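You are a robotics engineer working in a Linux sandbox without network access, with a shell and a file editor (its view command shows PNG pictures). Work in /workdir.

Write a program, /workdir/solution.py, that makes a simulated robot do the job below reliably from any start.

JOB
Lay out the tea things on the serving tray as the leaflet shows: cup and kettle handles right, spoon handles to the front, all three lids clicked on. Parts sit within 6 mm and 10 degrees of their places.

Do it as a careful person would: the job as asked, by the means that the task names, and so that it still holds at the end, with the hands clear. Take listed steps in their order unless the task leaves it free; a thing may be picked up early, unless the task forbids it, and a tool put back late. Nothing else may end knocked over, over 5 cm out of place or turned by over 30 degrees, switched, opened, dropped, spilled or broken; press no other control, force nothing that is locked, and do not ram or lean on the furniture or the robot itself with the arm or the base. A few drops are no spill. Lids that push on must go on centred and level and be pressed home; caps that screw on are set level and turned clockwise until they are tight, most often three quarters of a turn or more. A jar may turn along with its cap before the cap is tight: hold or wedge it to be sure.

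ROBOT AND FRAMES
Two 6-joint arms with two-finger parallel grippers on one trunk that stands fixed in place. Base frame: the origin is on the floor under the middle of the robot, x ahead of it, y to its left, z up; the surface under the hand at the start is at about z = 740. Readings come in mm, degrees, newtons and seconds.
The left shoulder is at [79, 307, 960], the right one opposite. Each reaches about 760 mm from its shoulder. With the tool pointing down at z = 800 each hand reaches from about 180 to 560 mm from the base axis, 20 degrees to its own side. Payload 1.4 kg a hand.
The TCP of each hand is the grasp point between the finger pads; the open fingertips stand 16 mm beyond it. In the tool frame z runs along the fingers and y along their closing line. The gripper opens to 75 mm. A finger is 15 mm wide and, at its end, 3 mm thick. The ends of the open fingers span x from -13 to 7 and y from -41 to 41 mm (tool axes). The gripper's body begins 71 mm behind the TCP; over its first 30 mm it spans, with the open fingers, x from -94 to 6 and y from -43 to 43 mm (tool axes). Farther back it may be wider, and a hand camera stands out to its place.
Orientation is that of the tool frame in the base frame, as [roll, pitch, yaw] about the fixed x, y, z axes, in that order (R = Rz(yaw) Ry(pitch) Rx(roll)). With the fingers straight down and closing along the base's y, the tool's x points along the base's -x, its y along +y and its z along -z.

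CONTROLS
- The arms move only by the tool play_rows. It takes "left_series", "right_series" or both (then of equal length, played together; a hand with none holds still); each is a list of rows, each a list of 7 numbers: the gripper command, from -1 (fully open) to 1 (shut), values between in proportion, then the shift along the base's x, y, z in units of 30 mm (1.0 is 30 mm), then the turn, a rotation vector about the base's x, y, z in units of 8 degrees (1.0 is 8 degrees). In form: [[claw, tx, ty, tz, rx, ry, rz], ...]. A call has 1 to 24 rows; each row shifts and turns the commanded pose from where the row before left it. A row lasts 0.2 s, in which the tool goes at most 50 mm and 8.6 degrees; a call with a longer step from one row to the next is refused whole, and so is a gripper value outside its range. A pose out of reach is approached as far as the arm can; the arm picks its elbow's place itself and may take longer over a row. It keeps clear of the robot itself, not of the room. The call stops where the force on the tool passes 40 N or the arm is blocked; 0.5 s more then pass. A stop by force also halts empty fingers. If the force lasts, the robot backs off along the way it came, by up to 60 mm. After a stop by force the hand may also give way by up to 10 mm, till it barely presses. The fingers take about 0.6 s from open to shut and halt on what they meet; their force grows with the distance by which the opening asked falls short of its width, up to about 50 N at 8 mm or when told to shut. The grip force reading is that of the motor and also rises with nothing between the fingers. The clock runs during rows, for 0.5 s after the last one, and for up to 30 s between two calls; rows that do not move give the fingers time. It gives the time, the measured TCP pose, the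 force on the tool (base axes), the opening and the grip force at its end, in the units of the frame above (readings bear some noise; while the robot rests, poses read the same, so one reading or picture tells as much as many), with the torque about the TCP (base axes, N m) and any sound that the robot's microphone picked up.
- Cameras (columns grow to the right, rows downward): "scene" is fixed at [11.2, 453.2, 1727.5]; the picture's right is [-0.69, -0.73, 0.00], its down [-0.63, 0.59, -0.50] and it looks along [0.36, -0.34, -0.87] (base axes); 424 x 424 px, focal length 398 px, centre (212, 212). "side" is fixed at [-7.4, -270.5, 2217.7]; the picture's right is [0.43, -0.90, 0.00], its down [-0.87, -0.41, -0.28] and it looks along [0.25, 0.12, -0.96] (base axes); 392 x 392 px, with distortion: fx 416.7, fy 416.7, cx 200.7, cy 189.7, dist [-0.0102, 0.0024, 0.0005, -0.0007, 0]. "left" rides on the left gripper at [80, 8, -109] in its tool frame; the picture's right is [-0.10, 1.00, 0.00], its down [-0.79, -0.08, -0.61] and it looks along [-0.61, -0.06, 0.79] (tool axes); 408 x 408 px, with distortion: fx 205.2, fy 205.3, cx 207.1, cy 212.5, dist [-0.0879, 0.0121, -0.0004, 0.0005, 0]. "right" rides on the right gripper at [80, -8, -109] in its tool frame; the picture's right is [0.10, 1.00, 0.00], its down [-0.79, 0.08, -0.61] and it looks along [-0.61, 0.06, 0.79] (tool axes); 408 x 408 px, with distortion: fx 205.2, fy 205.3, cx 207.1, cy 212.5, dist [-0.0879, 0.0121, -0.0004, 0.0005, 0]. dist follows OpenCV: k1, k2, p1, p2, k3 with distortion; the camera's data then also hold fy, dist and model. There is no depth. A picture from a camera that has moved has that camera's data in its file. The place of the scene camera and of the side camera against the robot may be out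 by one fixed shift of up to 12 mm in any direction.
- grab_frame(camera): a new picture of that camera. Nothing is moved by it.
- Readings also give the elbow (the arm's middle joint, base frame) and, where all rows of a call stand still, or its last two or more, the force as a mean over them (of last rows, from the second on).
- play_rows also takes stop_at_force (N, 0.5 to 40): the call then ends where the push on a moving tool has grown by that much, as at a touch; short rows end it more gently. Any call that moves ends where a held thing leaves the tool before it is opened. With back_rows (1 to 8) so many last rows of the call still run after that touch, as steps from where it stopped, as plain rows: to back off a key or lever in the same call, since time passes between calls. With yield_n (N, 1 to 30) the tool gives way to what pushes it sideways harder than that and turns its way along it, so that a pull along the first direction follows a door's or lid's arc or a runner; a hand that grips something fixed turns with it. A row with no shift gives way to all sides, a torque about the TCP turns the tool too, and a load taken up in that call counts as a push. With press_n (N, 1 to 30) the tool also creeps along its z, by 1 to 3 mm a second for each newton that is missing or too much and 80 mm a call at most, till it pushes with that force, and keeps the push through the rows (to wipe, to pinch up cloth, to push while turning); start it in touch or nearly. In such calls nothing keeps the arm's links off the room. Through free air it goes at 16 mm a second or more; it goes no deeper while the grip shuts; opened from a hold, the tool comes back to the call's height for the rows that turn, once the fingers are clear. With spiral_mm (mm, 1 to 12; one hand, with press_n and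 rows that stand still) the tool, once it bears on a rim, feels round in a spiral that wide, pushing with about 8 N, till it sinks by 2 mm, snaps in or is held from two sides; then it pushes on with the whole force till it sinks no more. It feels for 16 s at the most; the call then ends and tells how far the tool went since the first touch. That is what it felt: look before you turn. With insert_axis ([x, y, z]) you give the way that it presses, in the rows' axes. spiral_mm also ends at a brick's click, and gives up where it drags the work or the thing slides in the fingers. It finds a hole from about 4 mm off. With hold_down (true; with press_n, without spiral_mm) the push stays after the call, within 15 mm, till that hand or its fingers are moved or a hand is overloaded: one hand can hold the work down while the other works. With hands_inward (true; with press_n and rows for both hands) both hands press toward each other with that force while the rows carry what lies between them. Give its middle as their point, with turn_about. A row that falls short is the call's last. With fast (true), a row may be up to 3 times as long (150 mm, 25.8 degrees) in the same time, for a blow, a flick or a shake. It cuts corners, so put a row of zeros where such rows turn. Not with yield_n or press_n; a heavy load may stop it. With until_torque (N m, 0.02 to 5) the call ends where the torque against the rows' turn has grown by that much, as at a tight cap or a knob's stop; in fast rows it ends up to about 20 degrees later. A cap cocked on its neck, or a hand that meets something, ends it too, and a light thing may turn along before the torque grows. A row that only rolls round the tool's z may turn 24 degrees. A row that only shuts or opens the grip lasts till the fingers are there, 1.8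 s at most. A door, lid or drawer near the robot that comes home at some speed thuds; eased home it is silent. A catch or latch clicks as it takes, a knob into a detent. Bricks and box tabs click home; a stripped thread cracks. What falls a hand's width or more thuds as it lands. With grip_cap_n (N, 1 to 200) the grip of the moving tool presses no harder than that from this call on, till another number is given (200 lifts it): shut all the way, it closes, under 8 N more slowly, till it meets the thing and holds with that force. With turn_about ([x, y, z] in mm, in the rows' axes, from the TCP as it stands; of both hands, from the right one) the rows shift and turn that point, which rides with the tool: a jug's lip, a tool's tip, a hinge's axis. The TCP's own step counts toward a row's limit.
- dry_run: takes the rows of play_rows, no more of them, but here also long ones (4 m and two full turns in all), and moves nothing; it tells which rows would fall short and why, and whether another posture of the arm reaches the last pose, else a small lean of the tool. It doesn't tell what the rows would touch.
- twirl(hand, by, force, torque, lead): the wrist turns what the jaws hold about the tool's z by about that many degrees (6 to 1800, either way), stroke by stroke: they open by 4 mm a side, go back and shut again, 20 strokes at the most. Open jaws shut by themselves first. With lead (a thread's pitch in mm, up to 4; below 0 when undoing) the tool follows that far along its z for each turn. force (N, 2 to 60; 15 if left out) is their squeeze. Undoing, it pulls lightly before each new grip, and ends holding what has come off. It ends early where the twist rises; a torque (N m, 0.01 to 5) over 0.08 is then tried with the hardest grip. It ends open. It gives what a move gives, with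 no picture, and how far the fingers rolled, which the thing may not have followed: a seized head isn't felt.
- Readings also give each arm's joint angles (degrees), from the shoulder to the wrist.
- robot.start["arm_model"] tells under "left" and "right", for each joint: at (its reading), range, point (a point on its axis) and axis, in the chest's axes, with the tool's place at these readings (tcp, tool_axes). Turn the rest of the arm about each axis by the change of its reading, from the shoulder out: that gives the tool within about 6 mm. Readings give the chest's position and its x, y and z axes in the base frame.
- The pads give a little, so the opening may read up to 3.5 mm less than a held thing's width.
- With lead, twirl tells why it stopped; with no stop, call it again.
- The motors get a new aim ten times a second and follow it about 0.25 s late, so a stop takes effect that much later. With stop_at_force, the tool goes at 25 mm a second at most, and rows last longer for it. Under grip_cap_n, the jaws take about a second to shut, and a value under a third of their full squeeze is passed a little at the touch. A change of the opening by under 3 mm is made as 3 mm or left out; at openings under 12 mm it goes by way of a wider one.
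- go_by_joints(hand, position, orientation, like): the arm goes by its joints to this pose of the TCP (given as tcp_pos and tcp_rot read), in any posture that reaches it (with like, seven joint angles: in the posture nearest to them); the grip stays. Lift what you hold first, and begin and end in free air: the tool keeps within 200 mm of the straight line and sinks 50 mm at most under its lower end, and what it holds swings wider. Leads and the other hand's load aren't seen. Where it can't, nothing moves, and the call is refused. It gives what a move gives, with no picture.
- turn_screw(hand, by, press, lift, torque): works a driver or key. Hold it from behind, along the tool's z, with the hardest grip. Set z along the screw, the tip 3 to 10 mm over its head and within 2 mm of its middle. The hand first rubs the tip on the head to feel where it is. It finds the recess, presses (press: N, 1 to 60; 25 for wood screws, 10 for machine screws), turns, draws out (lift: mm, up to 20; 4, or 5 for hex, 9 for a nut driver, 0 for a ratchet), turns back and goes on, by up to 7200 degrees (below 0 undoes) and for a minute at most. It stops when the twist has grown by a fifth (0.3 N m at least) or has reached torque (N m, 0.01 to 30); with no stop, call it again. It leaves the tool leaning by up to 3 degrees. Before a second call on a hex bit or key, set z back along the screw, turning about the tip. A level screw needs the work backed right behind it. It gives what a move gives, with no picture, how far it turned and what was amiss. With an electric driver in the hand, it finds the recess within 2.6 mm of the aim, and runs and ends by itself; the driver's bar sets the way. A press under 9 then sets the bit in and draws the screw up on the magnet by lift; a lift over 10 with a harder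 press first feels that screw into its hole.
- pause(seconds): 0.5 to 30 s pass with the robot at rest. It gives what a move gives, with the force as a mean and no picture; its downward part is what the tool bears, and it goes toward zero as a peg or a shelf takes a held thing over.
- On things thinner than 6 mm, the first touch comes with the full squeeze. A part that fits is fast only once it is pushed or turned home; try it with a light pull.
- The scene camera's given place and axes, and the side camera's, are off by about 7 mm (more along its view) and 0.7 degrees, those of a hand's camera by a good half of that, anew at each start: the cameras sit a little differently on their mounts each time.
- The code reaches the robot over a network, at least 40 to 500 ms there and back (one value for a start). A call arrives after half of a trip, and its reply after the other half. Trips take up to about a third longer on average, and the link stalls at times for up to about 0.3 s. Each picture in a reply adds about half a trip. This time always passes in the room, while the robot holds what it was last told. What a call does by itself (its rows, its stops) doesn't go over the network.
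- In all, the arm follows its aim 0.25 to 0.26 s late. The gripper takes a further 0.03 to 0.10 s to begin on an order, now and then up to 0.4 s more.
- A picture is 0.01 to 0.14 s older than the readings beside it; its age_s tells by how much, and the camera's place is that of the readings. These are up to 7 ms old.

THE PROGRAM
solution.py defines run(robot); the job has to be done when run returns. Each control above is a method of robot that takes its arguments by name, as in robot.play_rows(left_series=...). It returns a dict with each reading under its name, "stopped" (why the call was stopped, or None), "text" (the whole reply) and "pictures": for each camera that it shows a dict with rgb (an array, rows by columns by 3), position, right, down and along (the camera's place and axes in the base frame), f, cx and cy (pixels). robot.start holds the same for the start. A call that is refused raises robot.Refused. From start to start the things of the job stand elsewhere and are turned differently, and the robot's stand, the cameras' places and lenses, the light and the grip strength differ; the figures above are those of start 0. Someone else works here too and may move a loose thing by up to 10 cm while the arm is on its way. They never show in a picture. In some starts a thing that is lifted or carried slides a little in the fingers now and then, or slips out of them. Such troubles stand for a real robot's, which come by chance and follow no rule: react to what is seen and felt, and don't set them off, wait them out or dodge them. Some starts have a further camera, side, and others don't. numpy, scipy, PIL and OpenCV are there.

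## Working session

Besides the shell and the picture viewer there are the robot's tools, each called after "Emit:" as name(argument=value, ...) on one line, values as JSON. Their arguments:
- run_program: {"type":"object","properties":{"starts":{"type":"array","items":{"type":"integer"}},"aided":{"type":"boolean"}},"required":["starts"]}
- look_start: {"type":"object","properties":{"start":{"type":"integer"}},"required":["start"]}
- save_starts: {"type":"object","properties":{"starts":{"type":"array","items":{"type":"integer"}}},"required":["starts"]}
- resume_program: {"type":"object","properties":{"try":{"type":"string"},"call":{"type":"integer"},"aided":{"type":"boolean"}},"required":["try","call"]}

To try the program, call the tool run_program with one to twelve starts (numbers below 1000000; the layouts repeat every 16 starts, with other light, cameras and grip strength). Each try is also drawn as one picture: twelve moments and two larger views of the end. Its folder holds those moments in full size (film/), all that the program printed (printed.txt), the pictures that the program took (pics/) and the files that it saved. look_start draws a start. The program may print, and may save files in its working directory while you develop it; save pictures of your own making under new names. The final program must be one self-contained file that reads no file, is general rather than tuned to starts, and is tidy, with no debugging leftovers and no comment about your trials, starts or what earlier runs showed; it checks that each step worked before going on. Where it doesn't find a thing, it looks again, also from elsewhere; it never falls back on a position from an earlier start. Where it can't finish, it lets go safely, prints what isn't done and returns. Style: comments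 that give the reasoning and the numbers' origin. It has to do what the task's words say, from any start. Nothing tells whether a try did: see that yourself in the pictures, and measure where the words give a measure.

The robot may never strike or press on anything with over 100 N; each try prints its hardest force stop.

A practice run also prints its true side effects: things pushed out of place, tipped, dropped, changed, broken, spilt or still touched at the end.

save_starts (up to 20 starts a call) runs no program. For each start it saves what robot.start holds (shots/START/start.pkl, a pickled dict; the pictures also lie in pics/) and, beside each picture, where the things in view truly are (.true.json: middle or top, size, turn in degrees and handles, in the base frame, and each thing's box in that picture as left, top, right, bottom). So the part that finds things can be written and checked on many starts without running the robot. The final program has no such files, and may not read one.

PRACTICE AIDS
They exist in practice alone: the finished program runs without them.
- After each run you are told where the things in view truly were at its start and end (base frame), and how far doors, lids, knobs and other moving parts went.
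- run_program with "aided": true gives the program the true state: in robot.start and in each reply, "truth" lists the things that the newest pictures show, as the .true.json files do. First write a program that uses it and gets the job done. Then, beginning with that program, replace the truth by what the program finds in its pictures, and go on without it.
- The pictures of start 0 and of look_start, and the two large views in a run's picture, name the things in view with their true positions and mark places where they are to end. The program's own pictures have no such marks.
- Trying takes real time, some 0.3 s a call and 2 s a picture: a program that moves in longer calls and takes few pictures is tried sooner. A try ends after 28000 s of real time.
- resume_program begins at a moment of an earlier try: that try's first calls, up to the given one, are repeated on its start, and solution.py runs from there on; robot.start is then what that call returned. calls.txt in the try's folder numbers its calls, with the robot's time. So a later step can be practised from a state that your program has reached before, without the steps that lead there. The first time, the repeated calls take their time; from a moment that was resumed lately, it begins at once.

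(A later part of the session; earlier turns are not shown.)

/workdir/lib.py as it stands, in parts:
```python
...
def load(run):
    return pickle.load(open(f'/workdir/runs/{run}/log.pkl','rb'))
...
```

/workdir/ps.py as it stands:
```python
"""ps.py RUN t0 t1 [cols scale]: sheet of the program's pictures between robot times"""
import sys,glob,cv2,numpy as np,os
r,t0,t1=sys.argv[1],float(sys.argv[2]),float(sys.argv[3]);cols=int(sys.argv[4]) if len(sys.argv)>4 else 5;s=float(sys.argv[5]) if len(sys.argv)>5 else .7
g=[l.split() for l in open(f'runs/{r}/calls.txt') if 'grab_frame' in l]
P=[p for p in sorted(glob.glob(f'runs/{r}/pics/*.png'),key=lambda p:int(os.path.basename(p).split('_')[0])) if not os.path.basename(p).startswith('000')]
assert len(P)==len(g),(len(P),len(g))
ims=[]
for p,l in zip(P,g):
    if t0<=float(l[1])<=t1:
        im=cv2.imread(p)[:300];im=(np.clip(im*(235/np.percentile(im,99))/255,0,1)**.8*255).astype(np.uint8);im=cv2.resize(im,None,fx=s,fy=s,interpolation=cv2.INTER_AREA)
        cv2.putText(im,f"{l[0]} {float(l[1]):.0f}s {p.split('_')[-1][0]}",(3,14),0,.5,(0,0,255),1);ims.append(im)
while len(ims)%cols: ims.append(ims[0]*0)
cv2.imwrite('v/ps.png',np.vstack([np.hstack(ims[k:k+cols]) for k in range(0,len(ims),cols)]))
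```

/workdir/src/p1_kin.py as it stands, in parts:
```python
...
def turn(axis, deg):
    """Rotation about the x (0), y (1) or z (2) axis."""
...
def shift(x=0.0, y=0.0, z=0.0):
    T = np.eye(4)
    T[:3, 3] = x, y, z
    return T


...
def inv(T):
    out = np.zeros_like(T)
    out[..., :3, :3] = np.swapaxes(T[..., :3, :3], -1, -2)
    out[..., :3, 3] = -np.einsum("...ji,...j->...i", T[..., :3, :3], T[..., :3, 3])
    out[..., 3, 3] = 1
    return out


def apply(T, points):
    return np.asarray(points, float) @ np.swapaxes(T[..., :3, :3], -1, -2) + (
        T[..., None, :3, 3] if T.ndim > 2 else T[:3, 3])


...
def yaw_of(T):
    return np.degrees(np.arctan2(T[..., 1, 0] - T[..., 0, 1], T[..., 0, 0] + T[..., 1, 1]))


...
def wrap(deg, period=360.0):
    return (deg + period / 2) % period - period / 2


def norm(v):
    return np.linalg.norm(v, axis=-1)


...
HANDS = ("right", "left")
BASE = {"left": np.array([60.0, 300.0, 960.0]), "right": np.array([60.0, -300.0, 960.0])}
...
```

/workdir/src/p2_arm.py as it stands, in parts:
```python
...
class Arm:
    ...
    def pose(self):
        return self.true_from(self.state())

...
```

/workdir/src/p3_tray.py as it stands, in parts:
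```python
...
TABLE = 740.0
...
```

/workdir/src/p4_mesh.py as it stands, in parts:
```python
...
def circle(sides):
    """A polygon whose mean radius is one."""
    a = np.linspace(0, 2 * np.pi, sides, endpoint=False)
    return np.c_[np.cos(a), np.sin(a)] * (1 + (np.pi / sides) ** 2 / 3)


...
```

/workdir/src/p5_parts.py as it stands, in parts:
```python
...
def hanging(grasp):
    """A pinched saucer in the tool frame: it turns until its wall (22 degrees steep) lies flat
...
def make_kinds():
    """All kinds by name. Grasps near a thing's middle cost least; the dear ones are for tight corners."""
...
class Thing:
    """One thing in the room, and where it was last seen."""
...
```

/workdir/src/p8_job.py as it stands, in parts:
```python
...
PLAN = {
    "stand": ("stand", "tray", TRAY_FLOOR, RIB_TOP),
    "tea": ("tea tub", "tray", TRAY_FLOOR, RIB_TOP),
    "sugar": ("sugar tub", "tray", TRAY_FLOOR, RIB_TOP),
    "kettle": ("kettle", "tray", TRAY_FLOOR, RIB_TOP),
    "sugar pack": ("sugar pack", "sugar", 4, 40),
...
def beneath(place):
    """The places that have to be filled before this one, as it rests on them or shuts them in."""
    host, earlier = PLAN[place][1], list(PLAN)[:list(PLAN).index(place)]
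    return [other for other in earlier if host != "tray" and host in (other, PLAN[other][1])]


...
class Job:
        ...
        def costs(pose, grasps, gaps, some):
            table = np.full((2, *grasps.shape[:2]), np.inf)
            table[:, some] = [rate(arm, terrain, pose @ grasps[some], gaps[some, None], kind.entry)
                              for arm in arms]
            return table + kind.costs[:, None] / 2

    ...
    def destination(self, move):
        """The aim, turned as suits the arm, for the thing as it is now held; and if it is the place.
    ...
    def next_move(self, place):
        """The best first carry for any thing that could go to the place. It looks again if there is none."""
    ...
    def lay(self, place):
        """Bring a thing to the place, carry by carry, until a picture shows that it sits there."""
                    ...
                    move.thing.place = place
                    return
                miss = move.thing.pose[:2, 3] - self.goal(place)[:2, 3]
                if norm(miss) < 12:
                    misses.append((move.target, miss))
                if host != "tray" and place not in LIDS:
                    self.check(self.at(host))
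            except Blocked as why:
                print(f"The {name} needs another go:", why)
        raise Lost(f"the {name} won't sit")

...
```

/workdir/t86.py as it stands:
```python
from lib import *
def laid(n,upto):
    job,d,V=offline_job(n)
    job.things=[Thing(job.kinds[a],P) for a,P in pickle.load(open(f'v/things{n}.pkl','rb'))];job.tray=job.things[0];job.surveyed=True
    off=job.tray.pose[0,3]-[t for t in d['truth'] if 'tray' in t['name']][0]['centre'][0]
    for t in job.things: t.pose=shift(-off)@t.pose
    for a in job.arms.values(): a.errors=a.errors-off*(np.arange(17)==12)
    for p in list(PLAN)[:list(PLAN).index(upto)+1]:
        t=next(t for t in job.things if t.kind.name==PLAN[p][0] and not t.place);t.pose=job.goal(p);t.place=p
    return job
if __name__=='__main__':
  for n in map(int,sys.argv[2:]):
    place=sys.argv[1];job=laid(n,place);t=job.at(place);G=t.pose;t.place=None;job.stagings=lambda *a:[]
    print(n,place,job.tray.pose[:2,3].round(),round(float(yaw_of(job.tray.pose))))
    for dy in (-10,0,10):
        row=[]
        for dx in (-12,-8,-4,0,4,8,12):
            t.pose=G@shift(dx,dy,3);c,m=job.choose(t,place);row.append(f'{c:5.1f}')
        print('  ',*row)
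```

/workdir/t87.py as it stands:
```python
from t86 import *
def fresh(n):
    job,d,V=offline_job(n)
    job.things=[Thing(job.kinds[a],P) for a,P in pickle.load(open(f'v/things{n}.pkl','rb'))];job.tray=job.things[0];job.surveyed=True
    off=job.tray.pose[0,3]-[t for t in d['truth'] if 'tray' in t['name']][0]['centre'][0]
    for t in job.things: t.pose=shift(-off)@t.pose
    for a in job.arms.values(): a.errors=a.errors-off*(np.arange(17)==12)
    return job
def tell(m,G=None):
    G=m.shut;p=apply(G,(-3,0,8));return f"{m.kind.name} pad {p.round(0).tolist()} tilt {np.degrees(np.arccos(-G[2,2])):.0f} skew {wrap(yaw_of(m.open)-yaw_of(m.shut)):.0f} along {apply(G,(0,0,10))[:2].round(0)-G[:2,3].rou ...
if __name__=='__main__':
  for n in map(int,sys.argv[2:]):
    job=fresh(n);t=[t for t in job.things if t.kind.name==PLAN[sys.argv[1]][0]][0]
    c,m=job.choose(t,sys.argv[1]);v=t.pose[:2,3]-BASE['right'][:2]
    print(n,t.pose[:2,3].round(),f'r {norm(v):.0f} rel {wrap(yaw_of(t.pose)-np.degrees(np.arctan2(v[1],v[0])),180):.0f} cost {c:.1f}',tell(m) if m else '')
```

View /workdir/v/e1.png

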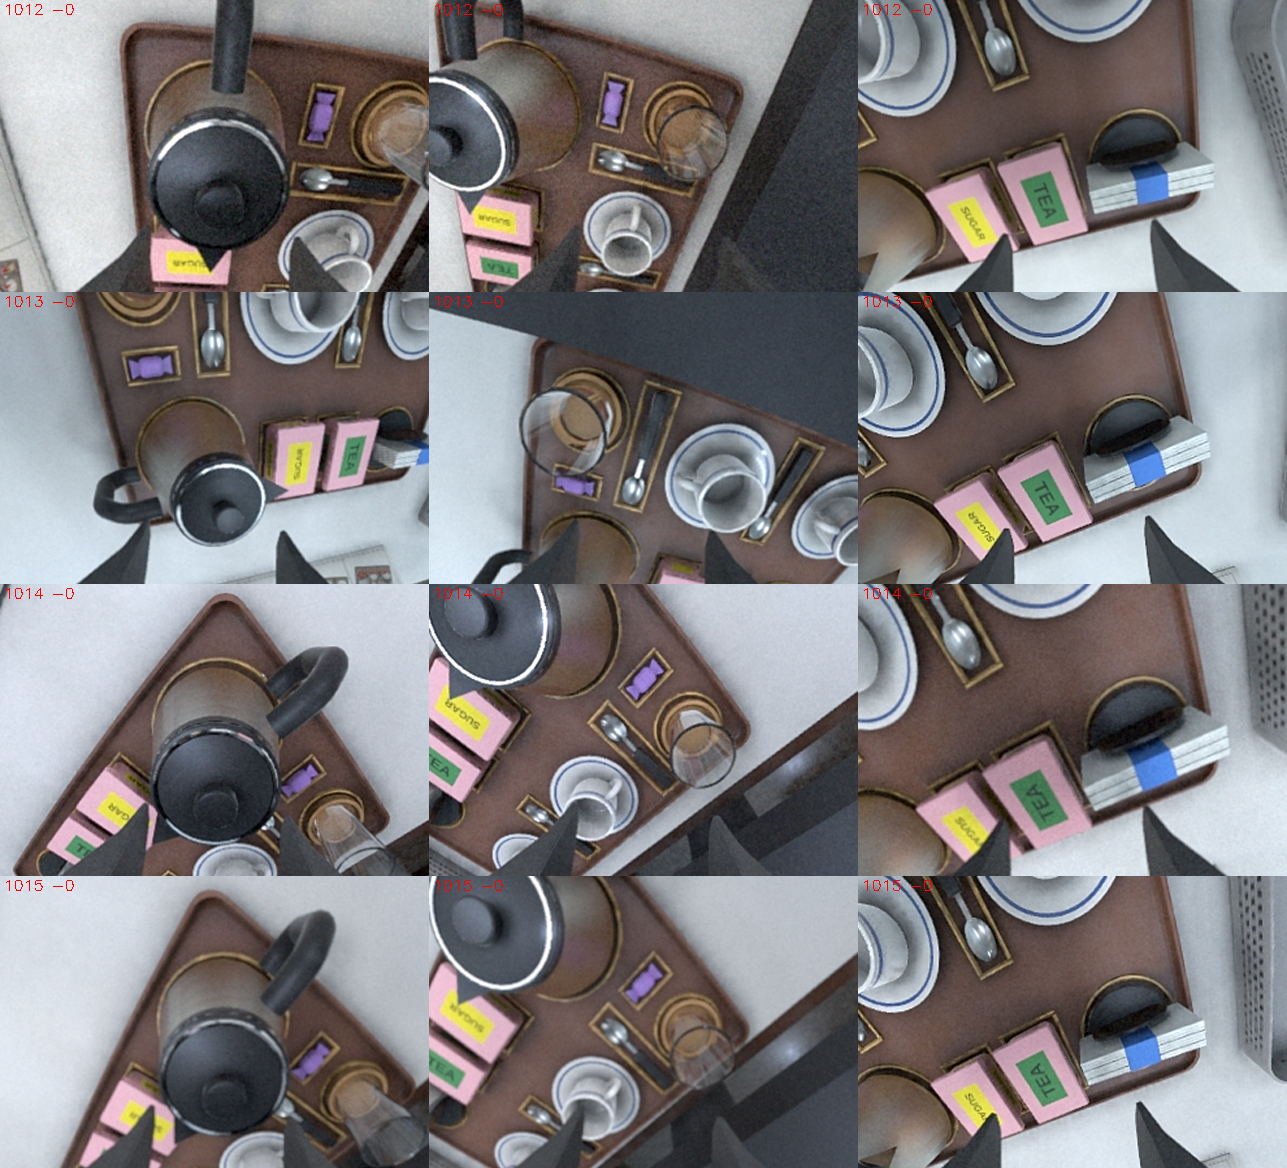

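View /workdir/v/e2.png

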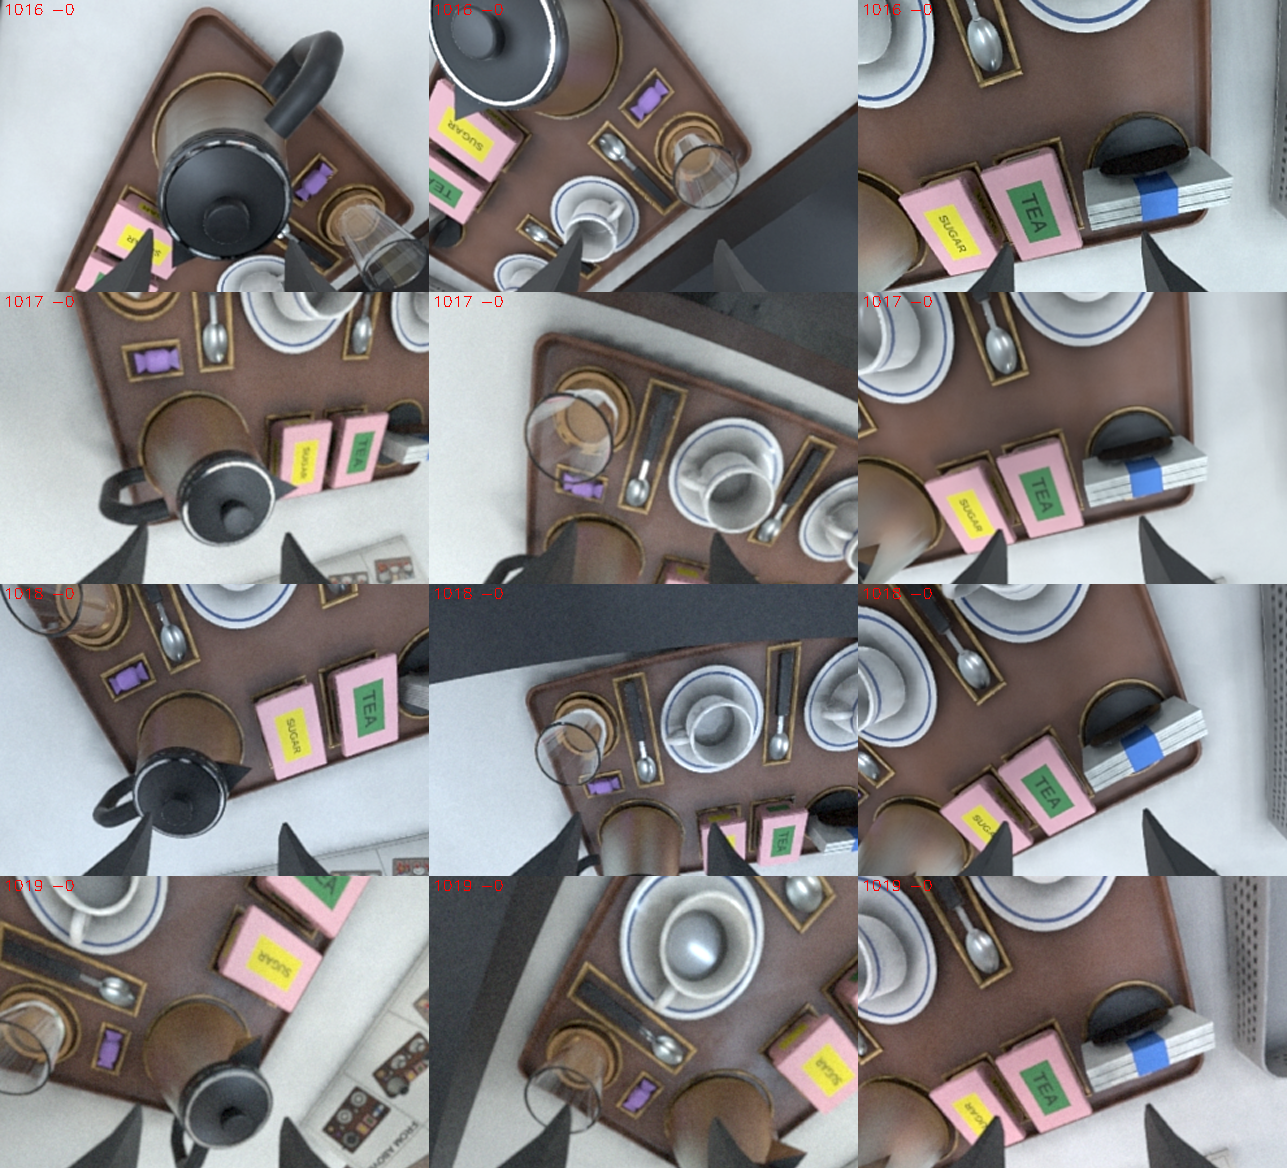

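View /workdir/v/e3.png

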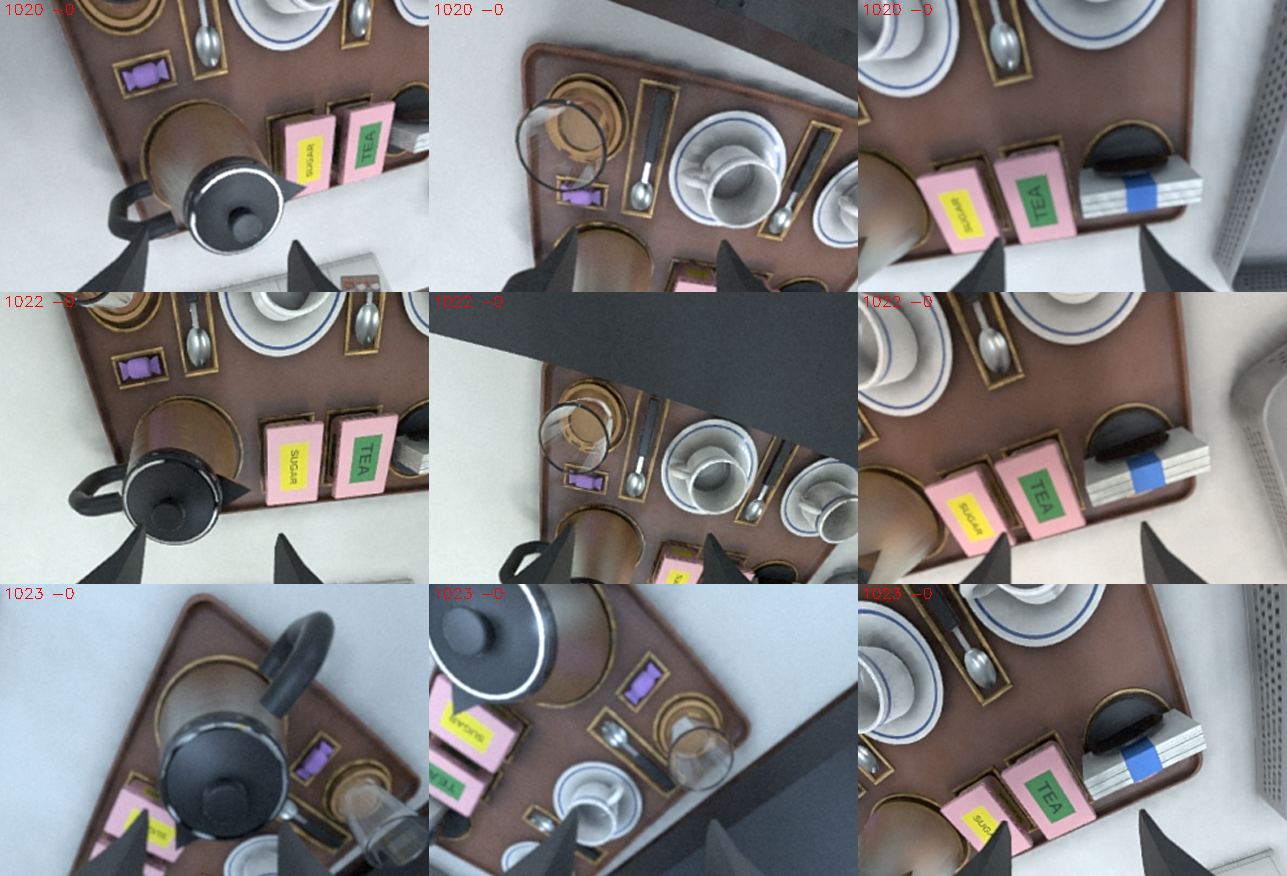

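```bash
cd /workdir && grep -n -iE "left the tool|thud|stopp" runs/050_start1021/calls.txt | head; head -5 runs/050_start1021/calls.txt; python3 ps.py 050_start1021 880 1075 6 0.52
```

```text
1 1.9 s go_by_joints
2 3.6 s play_rows
3 4.6 s go_by_joints
4 7.6 s play_rows
5 7.6 s grab_frame
```

View /workdir/v/ps.png

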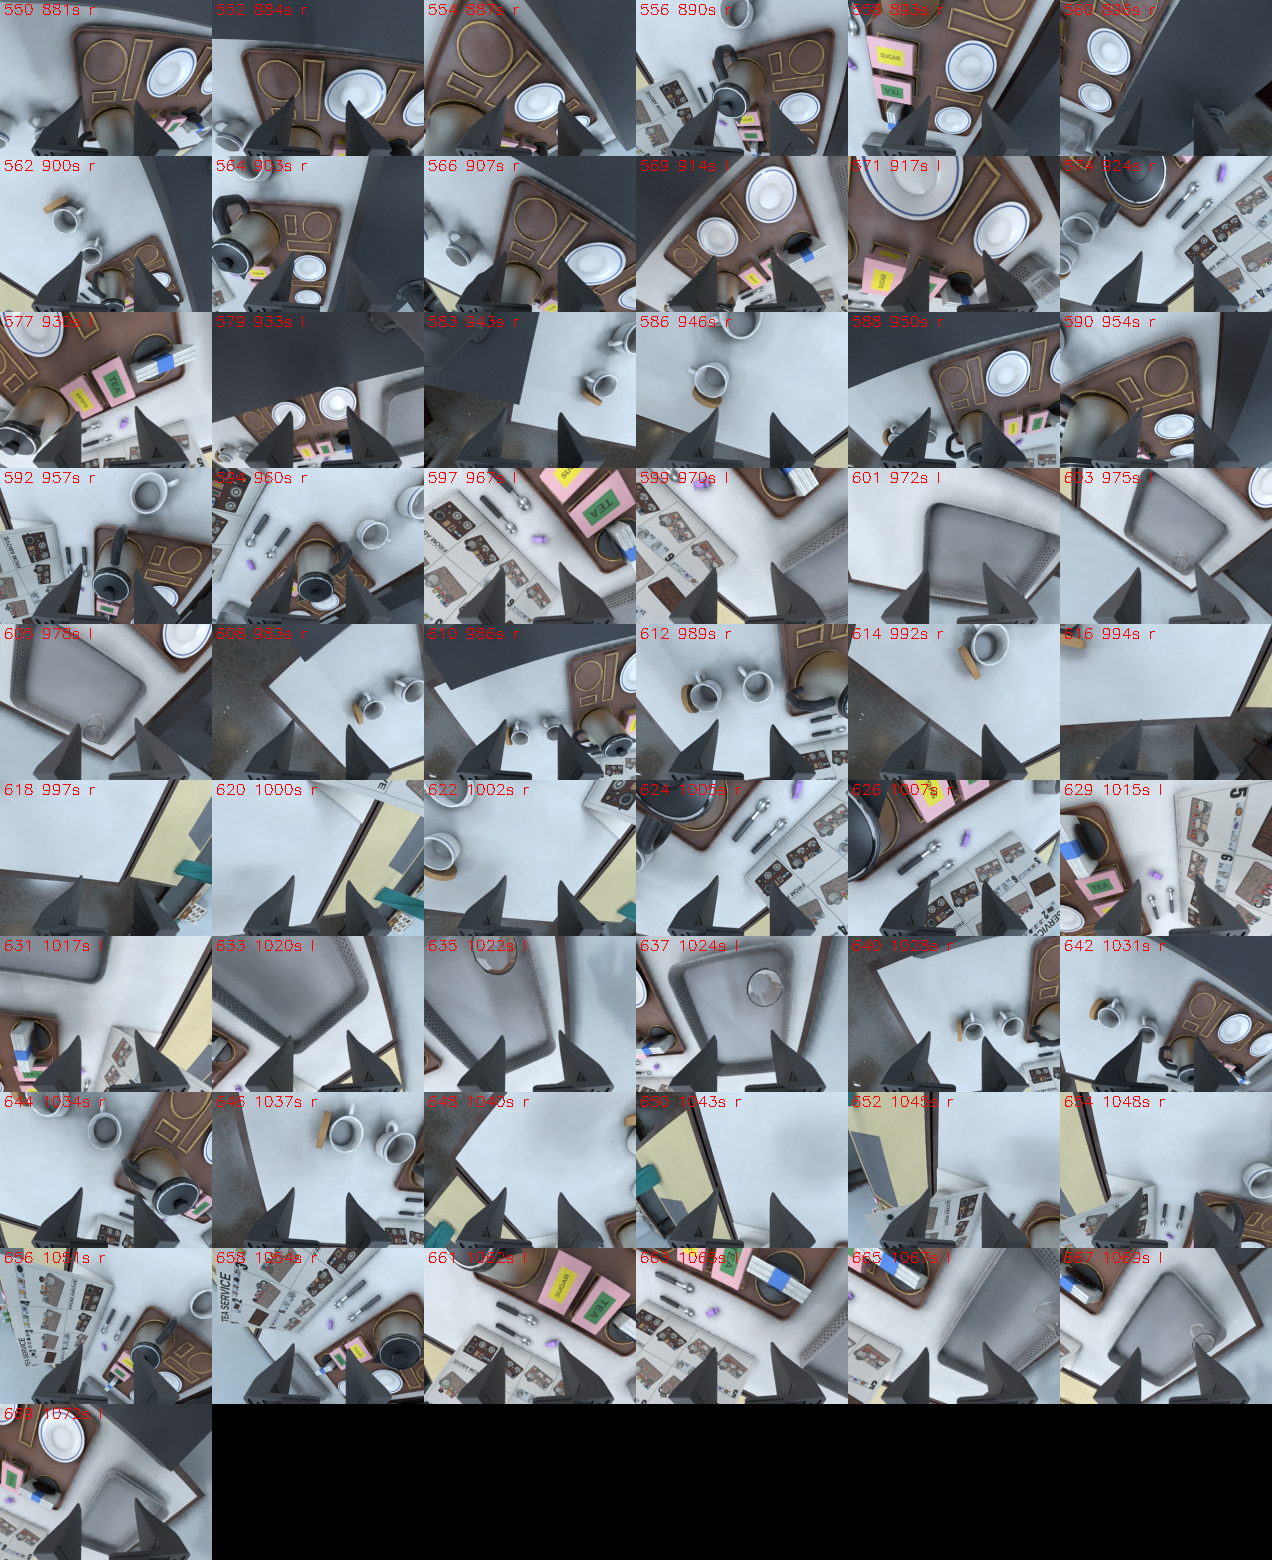

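```bash
cd /workdir; for f in runs/046_*/printed.txt runs/050_*/printed.txt; do grep -H "another go" $f | sed 's/runs.//; s/.printed.txt//; s/needs another go//' | cut -c1-110; done; echo; for f in runs/03[3-9]_*/log.txt runs/045_*/log.txt; do awk -v f=$f '/ take /{t=$0} /in_hand/{n++} / take /{n=0} /RECOVER/ && /(left the|slipped|stopped in row)/{print f, substr(t,1,60), "looks", n, substr($0,1,70)}' $f | sed 's/runs.//; s/.log.txt//'; done; sed -n 120,183p src/p7_plan.py
```

```text
046_start1000:The stand : the jaws missed it
046_start1002:The saucer : the jaws missed it
046_start1003:The sugar tub : stopped in row 6 (right hand): the held thing left the tool; the commanded pose 
046_start1003:The coaster : the fingers have come down on something
046_start1004:The sweet : it isn't there
046_start1004:The sweet : the jaws missed it
046_start1004:The sweet : the jaws missed it
046_start1004:The sweet : stopped in row 4 (right hand): the held thing left the tool; the commanded pose is n
046_start1004:The sweet : it slipped out
046_start1006:The tea lid : it isn't there
046_start1008:The sweet : it isn't there
046_start1010:The stand : the fingers have come down on something
046_start1010:The spoon : it isn't there
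046_start1011:The sugar pack : stopped in row 5 (right hand): the held thing left the tool; the commanded pose
046_start1011:The sugar pack : stopped in row 6 (right hand): the held thing left the tool; the commanded pose
046_start1011:The saucer : the jaws missed it
046_start1011:The coaster : it isn't there
050_start1012:The sugar pack : it isn't there
050_start1014:The sugar pack : stopped in row 5 (right hand): the held thing left the tool; the commanded pose
050_start1015:The sugar pack : it isn't there
050_start1016:The tea lid : stopped in row 7 (right hand): the held thing left the tool; the commanded pose is
050_start1020:The tea tub : it isn't there
050_start1021:The tea lid : stopped in row 5 (right hand): the held thing left the tool; the commanded pose is
050_start1021:The coaster : stopped in row 10 (right hand): the held thing left the tool; the commanded pose i
050_start1021:The coaster : the jaws missed it
050_start1021:The cup : the fingers have come down on something
050_start1022:The tea lid : it isn't there

033_start4 [134 249s]   take sugar tub at [531.0, -302.0, 740.0] right  looks 1 [147 272s]   RECOVER stopped in row 8 (right hand): the held thing lef
034_start1 [409 684s]   take tea lid at [562.0, -414.0, 740.0] right ti looks 1 [426 713s]   RECOVER stopped in row 10 (right hand): the held thing le
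034_start5 [752 1169s]   take glass at [357.0, 542.0, 744.0] left tilt  looks 1 [762 1188s]   RECOVER stopped in row 6 (left hand): the held thing lef
034_start9 [157 284s]   take kettle at [443.0, 569.0, 744.0] left tilt  looks 0 [166 302s]   RECOVER stopped in row 6 (left hand): the held thing left
035_start12 [453 816s]   take sugar lid at [363.0, -141.0, 740.0] left t looks 0 [458 828s]   RECOVER stopped in row 4 (left hand): the force on the to
035_start13 [156 329s]   take kettle at [469.0, 502.0, 744.0] left tilt  looks 1 [167 350s]   RECOVER stopped in row 5 (left hand): the held thing left
035_start13 [579 1036s]   take coaster at [340.0, -499.0, 740.0] right t looks 1 [590 1059s]   RECOVER stopped in row 6 (right hand): the held thing le
035_start4 [632 1073s]   take sweet at [533.0, -341.0, 740.0] right til looks 2 [648 1099s]   RECOVER stopped in row 1 (right hand): the force on the 
035_start4 [656 1111s]   take sweet at [305.0, -105.0, 746.0] left tilt looks 0 [671 1136s]   RECOVER stopped in row 3 (left hand): the held thing lef
035_start4 [656 1111s]   take sweet at [305.0, -105.0, 746.0] left tilt looks 0 [675 1144s]   RECOVER it slipped out gap 0.0
038_start106 [724 1282s]   take spoon at [588.0, -50.0, 740.0] left tilt  looks 0 [733 1300s]   RECOVER stopped in row 2 (left hand): the force on the t
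039_start110 [531 1013s]   take spoon at [560.0, 11.0, 740.0] left tilt - looks 0 [549 1045s]   RECOVER stopped in row 1 (left hand): the force on the t
039_start112 [201 351s]   take sugar pack at [551.0, -167.0, 740.0] right looks 1 [212 373s]   RECOVER stopped in row 10 (right hand): the held thing le
039_start117 [220 378s]   take kettle at [552.0, 146.0, 739.0] left tilt  looks 0 [230 394s]   RECOVER stopped in row 5 (left hand): the held thing left
039_start118 [83 182s]   take stand at [660.0, -498.0, 740.0] right tilt  looks 0 [98 224s]   RECOVER stopped in row 7 (right hand): the held thing left
039_start118 [232 471s]   take sugar pack at [708.0, -302.0, 741.0] right looks 1 [248 503s]   RECOVER stopped in row 6 (right hand): the held thing lef
045_start124 [169 326s]   take tea tub at [360.0, 103.0, 746.0] left tilt looks 1 [180 349s]   RECOVER stopped in row 15 (left hand): the held thing lef
045_start124 [809 1341s]   take glass at [282.0, -39.0, 753.0] right tilt looks 0 [819 1357s]   RECOVER stopped in row 6 (right hand): the held thing le
045_start135 [817 1314s]   take glass at [295.0, 489.0, 744.0] left tilt  looks 1 [827 1332s]   RECOVER stopped in row 4 (left hand): the held thing lef

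def room_with(arm, terrain, q, gap, carried):
    """The clearance in each posture of the arm and of what it carries (points in the tool's frame)."""
    room = terrain.room(arm, q, gap)[0]
    return room if carried is None else np.minimum(
        room, terrain.clearance(apply(arm.true(q), carried)).min(1) - 4)


def hover(arm, terrain, pose, height, gap, carried=None):
    """The pose raised by height, and moved 18 mm clear of the robot's board if there is room."""
    points = apply(pose, hand_corners(gap) if carried is None else np.r_[hand_corners(gap), carried])
    beside = points[(points[:, 2] < BOARD_TOP) & (abs(points[:, 1]) < BOARD_END + 12)]
    out = min(BOARD_FRONT + 18 - beside[:, 0].min(initial=999), 50)
    poses = np.array([shift(x, 0, height) @ pose for x in np.arange(0, max(out, 0) + 3, 3)])
    q = arm.solve(poses)
    return poses[np.where(leeway(q) > 2, room_with(arm, terrain, np.nan_to_num(q), gap, carried), -99).argmax()]


def route(arm, terrain, goal, gap, carried=None):
    """Legs of joint angles to the true pose goal: straight up, across, and straight down."""
    start, best = arm.pose, (-np.inf, None)
    top = max(start[2, 3], goal[2, 3])
    if leeway(arm.solve(goal)) < 0:
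        raise Blocked("out of reach")
    for height, lean in sorted(itertools.product((0, 20, 45, 75, 110, 150, 200), (0, 7, 15, 26, 38)),
                               key=lambda option: option[0] + 12 * option[1]):
        legs = []
        for end, q in ((start, arm.q), (goal, arm.solve(goal))):
            rise = line(arm, end, shift(z=top + height - end[2, 3]) @ end)
            # As far up as the joints allow; beyond that, leaning back gains height.
            legs.append(np.vstack([q, rise[:np.argmin(np.r_[leeway(rise) > 3, False])]]))
        corners = [legs[0][-1], legs[1][-1]]
        if lean:
            back = lean * np.array([0, -1, 0.2 if lean < 30 else -0.2, 0.8, 0, 0])
            corners[1:1] = [np.clip(q + back, Q_MIN + 8, Q_MAX - 5) for q in corners]
        across = np.vstack([np.linspace(a, b, int(abs(b - a).max() / 2.5) + 2)
                            for a, b in zip(corners, corners[1:])])
        # The arm cuts corners by up to 12 mm when it is well under way.
        places = forward(arm.hand, across)[:, :3, 3]
        under_way = np.minimum(*(norm(places - places[k]) + 3 * abs(across - across[k]).max(1)
                                 for k in (0, -1)))
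        room = room_with(arm, terrain, across, gap, carried)
        slack = (room - np.minimum(0.3 * under_way, 12))[under_way > 8].min(initial=0)
        if slack > best[0]:
            best = slack, [legs[0], across, legs[1][::-1]]
        if slack >= 0:
            break
    if best[0] < -9:
        raise Blocked("no clear way")
    return best[1]


def viewpoints(arm, terrain, target, distances, gap=OPEN):
    """Reachable poses, with room around them, whose camera sees target above the fingertips."""
    heading, tilt, roll, far = np.array(list(itertools.product(
        range(-100, 101, 20), (0, 15, 30, 45), range(-90, 91, 30), distances))).T
    poses = tool(heading, tilt, roll)
    sight = poses[:, :3, :3] @ unit(np.array([-0.28, 0, 0.96]))
    poses[:, :3, 3] = target - sight * far[:, None] - poses[:, :3, :3] @ mount_of(arm.hand)[:3, 3]
    q = arm.solve(poses)
    keep = np.flatnonzero((leeway(q) > 8) & (sight[:, 2] < -0.55))
    if len(keep):
        keep = keep[terrain.room(arm, q[keep], gap)[0] > 15]
    return poses[keep], q[keep], -sight[keep, 2]
```

```bash
cd /workdir && sed -n 80,140p lib.py; cat > t93.py <<'EOF'
from t87 import *
import matplotlib
EOF
cat > t93.py <<'EOF'
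from t87 import *
L={}
for n in range(16):
    job=fresh(n);L[n]=[(t.kind.name,t.pose) for t in job.things]
pickle.dump(L,open('v/layouts.pkl','wb'))
K=job.kinds;ims=[]
for n in range(16):
    im=np.full((270,480,3),255,np.uint8);px=lambda p:np.c_[(800-p[:,1])*.3,(950-p[:,0])*.3].round().astype(np.int32)
    for a,P in L[n]:
        pts=apply(P,K[a].skin[::7]);pts=pts[pts[:,2]<TABLE+140]
        col={'tea':(0,150,0),'sug':(0,190,220),'sta':(0,0,0),'spo':(255,0,0),'swe':(255,0,255)}.get(a[:3],(120,120,120))
        h=cv2.convexHull(px(pts))
        if 'lid' in a: cv2.fillPoly(im,[h],col)
        else: cv2.polylines(im,[h],True,col,2 if 'tub' in a else 1)
    for h in HANDS: cv2.circle(im,tuple(px(np.array([BASE[h]]))[0].tolist()),int(.3*720),(200,200,255),1)
    cv2.putText(im,str(n),(5,20),0,.6,(0,0,255),1);ims.append(im[:240,30:450])
cv2.imwrite('v/lay.png',np.vstack([np.hstack(ims[k:k+4]) for k in range(0,16,4)]))
EOF
OMP_NUM_THREADS=1 timeout 300 python3 t93.py
```

```text
                if k=='kettle': P=P@shift(-22.5)
                if k=='cup': P=P@shift(-13.3)
                out.setdefault(k,[]).append(P)
    return out
def offline_job(n):
    d,V=survey_data(n);job=Job(Fake(n))
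    for h in HANDS: job.arms[h].errors=d['errors'][h]
    job.tray.pose=d['tray'];job.things=[job.tray]
    return job,d,V
def describe(G):
    z=G[:3,2];return f"tilt {np.degrees(np.arccos(-z[2]))*(1 if G[2,0]<=0 else -1):.0f} at {np.round(G[:3,3]).astype(int).tolist()}"
def why(job,thing,pose,grasps,gaps,top=3):
    ter=job.terrain(thing);k=thing.kind;out=[]
    for arm in job.arms.values():
        P=(pose@grasps).reshape(-1,4,4);g=np.broadcast_to(gaps[:,None],grasps.shape[:2]).ravel()
        q=arm.solve(P);ab=arm.solve(shift(z=45)@backed(P,k.entry));ok=(leeway(q)>4)&(leeway(ab)>3)
        s=f'{arm.hand[0]}: reach {(leeway(q)>4).sum()}/{ok.sum()}/{len(P)}'
        if ok.any():
            I=np.flatnonzero(ok);T=P[I];pts=apply(T,HAND_POINTS)+HAND_SIDES[:,None]*(T[:,:3,1]*g[I,None]/2)[:,None]
            sl=ter.clearance(pts)-HAND_NEEDS;r=ter.room(arm,q[I],g[I])[0]
            for i in np.argsort(-r)[:top]:
                j=sl[i].argmin();s+=f'\n    f{I[i]//grasps.shape[1]} {describe(T[i])} room {r[i]:.1f} hand {sl[i,j]:.1f} pt {np.round(HAND_POINTS[j]).astype(int).tolist()} w {np.round(pts[i,j]).astype(int).tolist()} q {np.round(q[I[i]]).astype(int).tolist()}'
        else:
            i=leeway(q).argmax();s+=f' best q {np.round(q[i]).tolist()} {describe(P[i])}'
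        out.append(s)
    return '\n  '.join(out)
def job_at(n,upto):
    job,d,V=offline_job(n);job.things=[Thing(job.kinds[a],P) for a,P in pickle.load(open(f'v/things{n}.pkl','rb'))];job.tray=job.things[0];job.surveyed=True
    for place,(name,host,foot,mouth) in PLAN.items():
        c=[t for t in job.things if t.kind.name==name and not t.place]
        if place==upto: return job,c,job.goal(place)
        c[0].pose=job.goal(place);c[0].place=place
def view_of(d,i):
    l=d['log'][i];v=View(dict(l['pic'],rgb=l['rgb']),l['pose'],l['gap']);v.tcp=l['tcp'];v.mask_hand(v.tcp);return v
def job_from(run,tag):
    st=pickle.loads(pickle.load(open(f'/workdir/runs/{run}/check.pkl','rb'))[tag]);job=Job(Fake(0))
    for a,P,pl in st['things']: job.things.append(Thing(job.kinds[a],P));job.things[-1].place=pl
    job.tray=job.things[0];job.surveyed=True;job.out=job.arms.get(st['out'])
    for h in HANDS:
        for f,v in zip(job.arms[h].frictions,st["arms"][h].pop("fr")): vars(f).update(dict(doubts=0*v["misses"]+.1)|v)
        vars(job.arms[h]).update(st['arms'][h]);job.robot.T[h]=forward(h,job.arms[h].aim)
    return job
def clean_run(run,tray):
    """a job calibrated from the pictures of a run without the dev wrapper, and a function that gives its views"""
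    g=[int(l.split()[0]) for l in open(f'/workdir/runs/{run}/calls.txt') if 'grab_frame' in l];num=lambda p:int(p.split('/')[-1].split('_')[0])
    F=dict(zip(g,[p for p in sorted(glob.glob(f'/workdir/runs/{run}/pics/*.json'),key=num) if num(p) and 'true' not in p]))
    job=Job(Fake(0));job.tray.pose=tray;job.things=[job.tray];job.surveyed=True
    def view(call,gap=75):
        f=F[call];p=json.load(open(f));p['rgb']=cv2.imread(f[:-4]+'png')[...,::-1];h=f.split('_')[-1][:-5];arm=job.arms[h]
        T=shift(*p['position']);T[:3,:3]=Rotation.from_matrix(np.c_[p['right'],p['down'],p['along']]).as_matrix();R=T@inv(mount_of(h))
        st=(inverse(h,R),np.zeros(6),R);v=View(p,arm.true_from(st)@arm.mount(),gap);v.i=call;v.state=st;v.arm=arm;v.tcp=arm.true_from(st);v.mask_hand(v.tcp);return v
    S=[]
    for c in g[:24]:
        v=view(c);s=camera_from_tray(v,job.tray.pose,60,9)
        if s: S.append((v.arm,v.state,*s));job.tray.pose=calibrate(S,job.tray.pose)
    return job,view
```

View /workdir/v/lay.png

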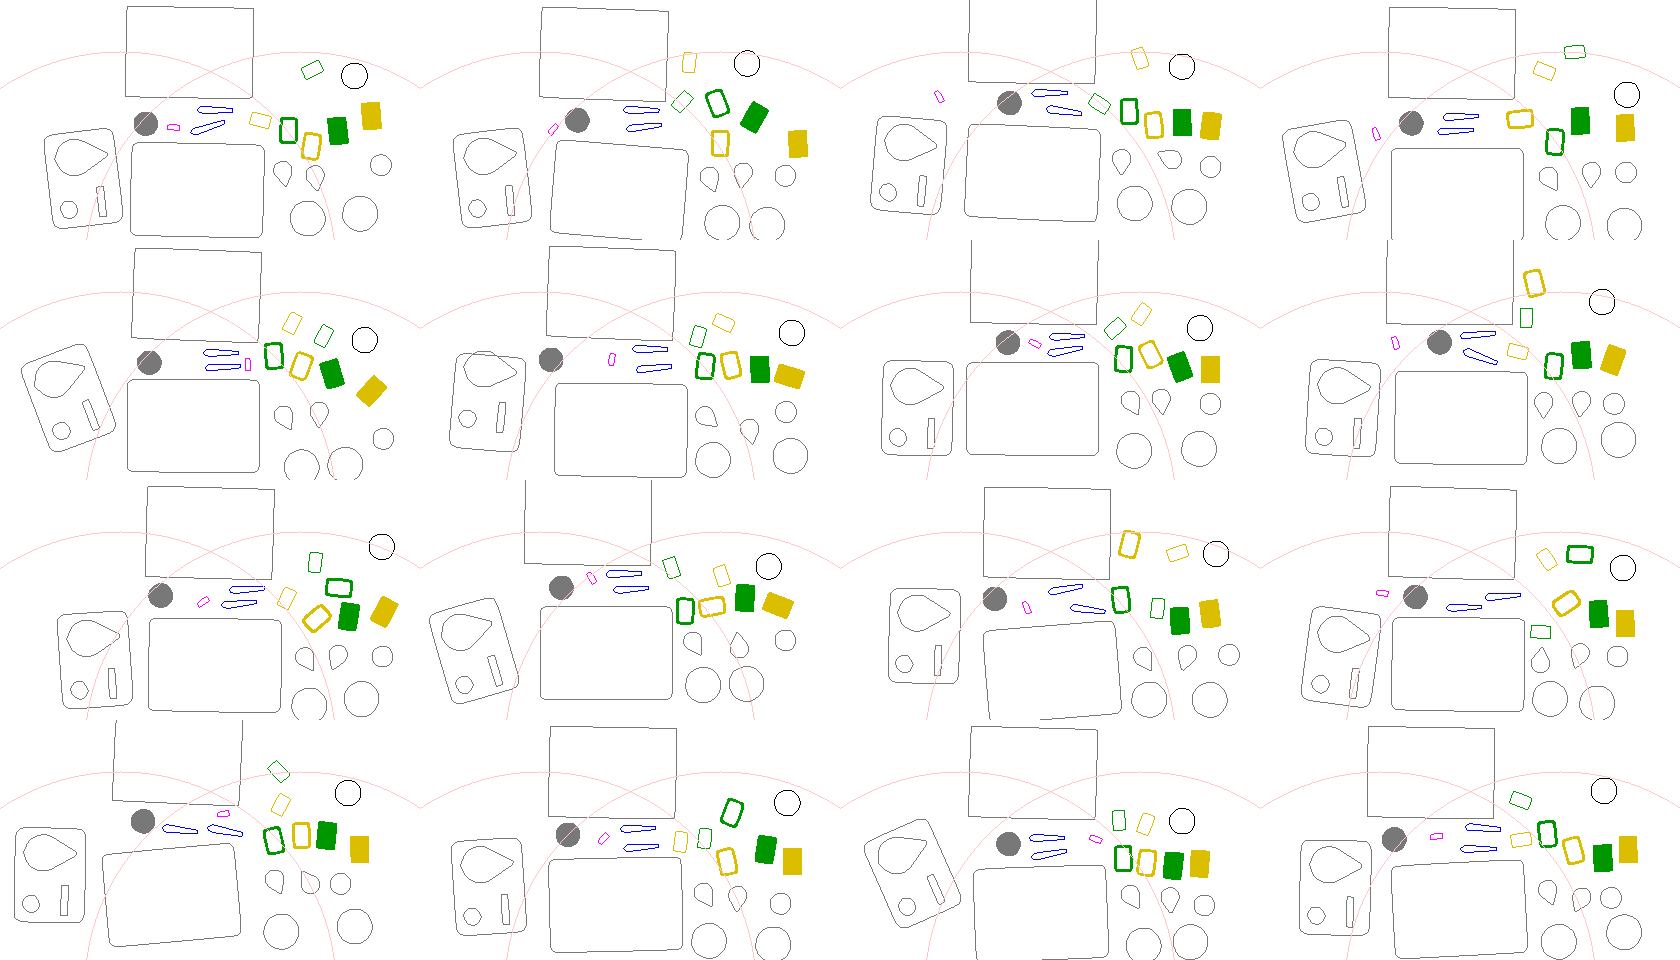

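```bash
cd /workdir && cat > gen.py <<'EOF'
"""gen.py seed0 seed1: planning on resampled layouts"""
from t87 import *
from scipy.spatial import cKDTree
LAY=pickle.load(open('v/layouts.pkl','rb'))
JOBS={}
def base(n):
    if n not in JOBS: JOBS[n]=fresh(n)
    return JOBS[n]
KK=make_kinds()
def foot(a,P):
    p=apply(P,KK[a].skin[::9]);return p[p[:,2]<TABLE+70,:2]
def gap(a,P,T):
    f=foot(a,P);t=cKDTree(f);return min(t.query(foot(b,Q),distance_upper_bound=60)[0].min() for b,Q in T)
FIX=('tray','leaflet','basket','kettle','glass','napkin pack')
ORDER=['saucer','saucer','cup','cup','coaster','kettle lid','spoon','spoon','tea lid','sugar lid','tea tub','sugar tub','stand','tea pack','sugar pack','sweet']
def layout(seed):
    rng=np.random.default_rng(seed)
    while True:
        n=int(rng.integers(16));T0=LAY[n][0][1];d=np.clip(T0[:2,3]+rng.normal(0,(14,22)),(302,-25),(392,140))-T0[:2,3]
        T=[(a,shift(*d)@P) for a,P in LAY[n] if a in('tray','leaflet')];T[0]=('tray',T[0][1]@turn(2,rng.normal(0,1.5)))
        m=int(rng.integers(16));S=shift(*T[0][1][:2,3]-LAY[m][0][1][:2,3]);B=[(a,S@P) for a,P in LAY[m] if a in FIX[2:]]
        if gap('basket',[P for a,P in B if a=='basket'][0],T)<18: continue
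        T+=B
        for a in ORDER:
            for k in range(60):
                m=int(rng.integers(16));c=[P for b,P in LAY[m] if b==a or KK[a].twin and b==KK[a].twin.name and k>8];P=c[rng.integers(len(c))]
                P=shift(*T[0][1][:2,3]-LAY[m][0][1][:2,3]+rng.normal(0,12,2))@P@turn(2,rng.normal(0,8) if a=='spoon' else rng.uniform(0,360) if rng.random()<(.15 if 'lid' in a or a=='cup' else .5) else rng.normal(0,12));P[2,3]=TABLE
                if P[0,3]>195 and norm(P[:2,3]-BASE['right'][:2])<RMAX and P[1,3]>T[0][1][1,3]-640 and gap(a,P,T)>(25 if a!='saucer' else 18): T.append((a,P));break
            else: break
        else: return n,T
RMAX=max(norm(P[:2,3]-BASE['right'][:2]) for l in LAY.values() for a,P in l if a in('stand','tea pack','sugar pack','sugar tub','tea tub'))+5
def setup(seed):
    n,T=layout(seed);job=base(seed%3);job.things=[Thing(job.kinds[a],P) for a,P in T];job.tray=job.things[0];job.look_for=lambda *a:None;return job
def plan(job,verbose=False,stop=None):
    out=[]
    for place in PLAN:
        if place==stop: return
        if not all(map(job.filled,beneath(place))): continue
        for hop in range(7):
            try: m=job.next_move(place)
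            except Lost as e:
                t=[t for t in job.things if t.kind.name==PLAN[place][0] and not t.place][0];v=t.pose[:2,3]-BASE['right'][:2]
                out.append(f"{place} LOST@{hop} {t.pose[:2,3].round().tolist()} r{norm(v):.0f} rel{wrap(yaw_of(t.pose)-np.degrees(np.arctan2(v[1],v[0])),t.kind.period or 1):.0f}");break
            if verbose: print(place,m.arm.hand,tell(m))
            sk=abs(wrap(yaw_of(m.open)-yaw_of(m.shut)));g=np.flatnonzero((m.kind.opens==m.open).all((2,3)).any(1))[0]
            if m.kind.costs[g]>14: out.append(f'({place} dear {m.kind.costs[g]:.0f})')
            m.held=inv(m.shut) if not m.kind.entry else hanging(m.shut)
            try: aim,final=job.destination(m)
            except Blocked: out.append(f'{place} NOROOM');break
            m.thing.pose=shift(z=-m.kind.drop*final)@aim
            if final:
                m.thing.place=place
                if hop>2: out.append(f'({place}*{hop+1})')
                break
        else: out.append(f'{place} HOPS')
    return out
if __name__=='__main__':
    if sys.argv[1]=='gaps':
        print(RMAX)
        for n,l in LAY.items(): print(n,sorted((round(gap(a,P,l[:i]+l[i+1:])),a) for i,(a,P) in enumerate(l) if a not in FIX[3:] and gap(a,P,l[:i]+l[i+1:])<60)[:7])
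    else:
      for seed in range(int(sys.argv[1]),int(sys.argv[2])):
        t0=time.time();print(seed,*plan(setup(seed)),f'{time.time()-t0:.0f}s',flush=True)
EOF
OMP_NUM_THREADS=1 timeout 100 python3 gen.py gaps | cut -c1-170 & OMP_NUM_THREADS=1 timeout 100 python3 gen.py 0 5; wait
```

```text
757.660107304969
0 [(0, 'basket'), (23, 'cup'), (23, 'sugar tub'), (25, 'kettle lid'), (25, 'tray'), (28, 'leaflet'), (28, 'spoon')]
1 [(0, 'basket'), (21, 'leaflet'), (21, 'spoon'), (26, 'tea pack'), (27, 'kettle lid'), (27, 'sweet'), (30, 'coaster')]
2 [(0, 'basket'), (22, 'leaflet'), (22, 'spoon'), (27, 'sugar tub'), (27, 'tea tub'), (30, 'kettle lid'), (32, 'sugar lid')]
3 [(0, 'basket'), (26, 'stand'), (26, 'sugar lid'), (27, 'spoon'), (27, 'spoon'), (29, 'tea lid'), (29, 'tea tub')]
4 [(0, 'basket'), (17, 'kettle lid'), (17, 'tray'), (18, 'spoon'), (18, 'sweet'), (25, 'spoon'), (28, 'leaflet')]
5 [(0, 'basket'), (18, 'sugar lid'), (18, 'tea lid'), (19, 'leaflet'), (19, 'spoon'), (21, 'tea pack'), (21, 'tea tub')]
6 [(0, 'basket'), (19, 'sugar tub'), (19, 'tea lid'), (21, 'spoon'), (21, 'tray'), (25, 'tea tub'), (27, 'kettle lid')]
7 [(0, 'basket'), (22, 'kettle lid'), (22, 'leaflet'), (24, 'spoon'), (24, 'tray'), (25, 'cup'), (25, 'spoon')]
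8 [(0, 'basket'), (24, 'kettle lid'), (24, 'leaflet'), (24, 'spoon'), (24, 'tea lid'), (24, 'tea tub'), (31, 'spoon')]
9 [(0, 'basket'), (17, 'tea tub'), (17, 'tray'), (18, 'leaflet'), (18, 'spoon'), (21, 'sugar tub'), (24, 'kettle lid')]
10 [(0, 'basket'), (19, 'leaflet'), (19, 'spoon'), (22, 'tea lid'), (22, 'tea pack'), (26, 'spoon'), (26, 'tray')]
11 [(0, 'basket'), (21, 'tea pack'), (21, 'tray'), (23, 'spoon'), (24, 'cup'), (27, 'kettle lid'), (27, 'leaflet')]
12 [(0, 'basket'), (18, 'leaflet'), (18, 'sweet'), (24, 'sugar tub'), (24, 'tea lid'), (27, 'kettle lid'), (29, 'spoon')]
13 [(0, 'basket'), (21, 'kettle lid'), (21, 'leaflet'), (22, 'spoon'), (22, 'sugar pack'), (22, 'tray'), (25, 'spoon')]
14 [(0, 'basket'), (24, 'sugar tub'), (24, 'tea tub'), (26, 'spoon'), (26, 'sugar lid'), (26, 'tea lid'), (26, 'tray')]
15 [(0, 'basket'), (19, 'leaflet'), (19, 'spoon'), (25, 'sugar lid'), (25, 'sugar tub'), (25, 'tea lid'), (25, 'tea tub')]
0 kettle LOST@0 [531.0, 513.0] r940 rel-152 sugar pack LOST@0 [813.0, -319.0] r753 rel-1 14s
1 stand LOST@0 [811.0, -384.0] r756 rel-41 14s
2 kettle LOST@0 [582.0, 533.0] r983 rel-155 11s
3 16s
4 (stand dear 17) 19s
```

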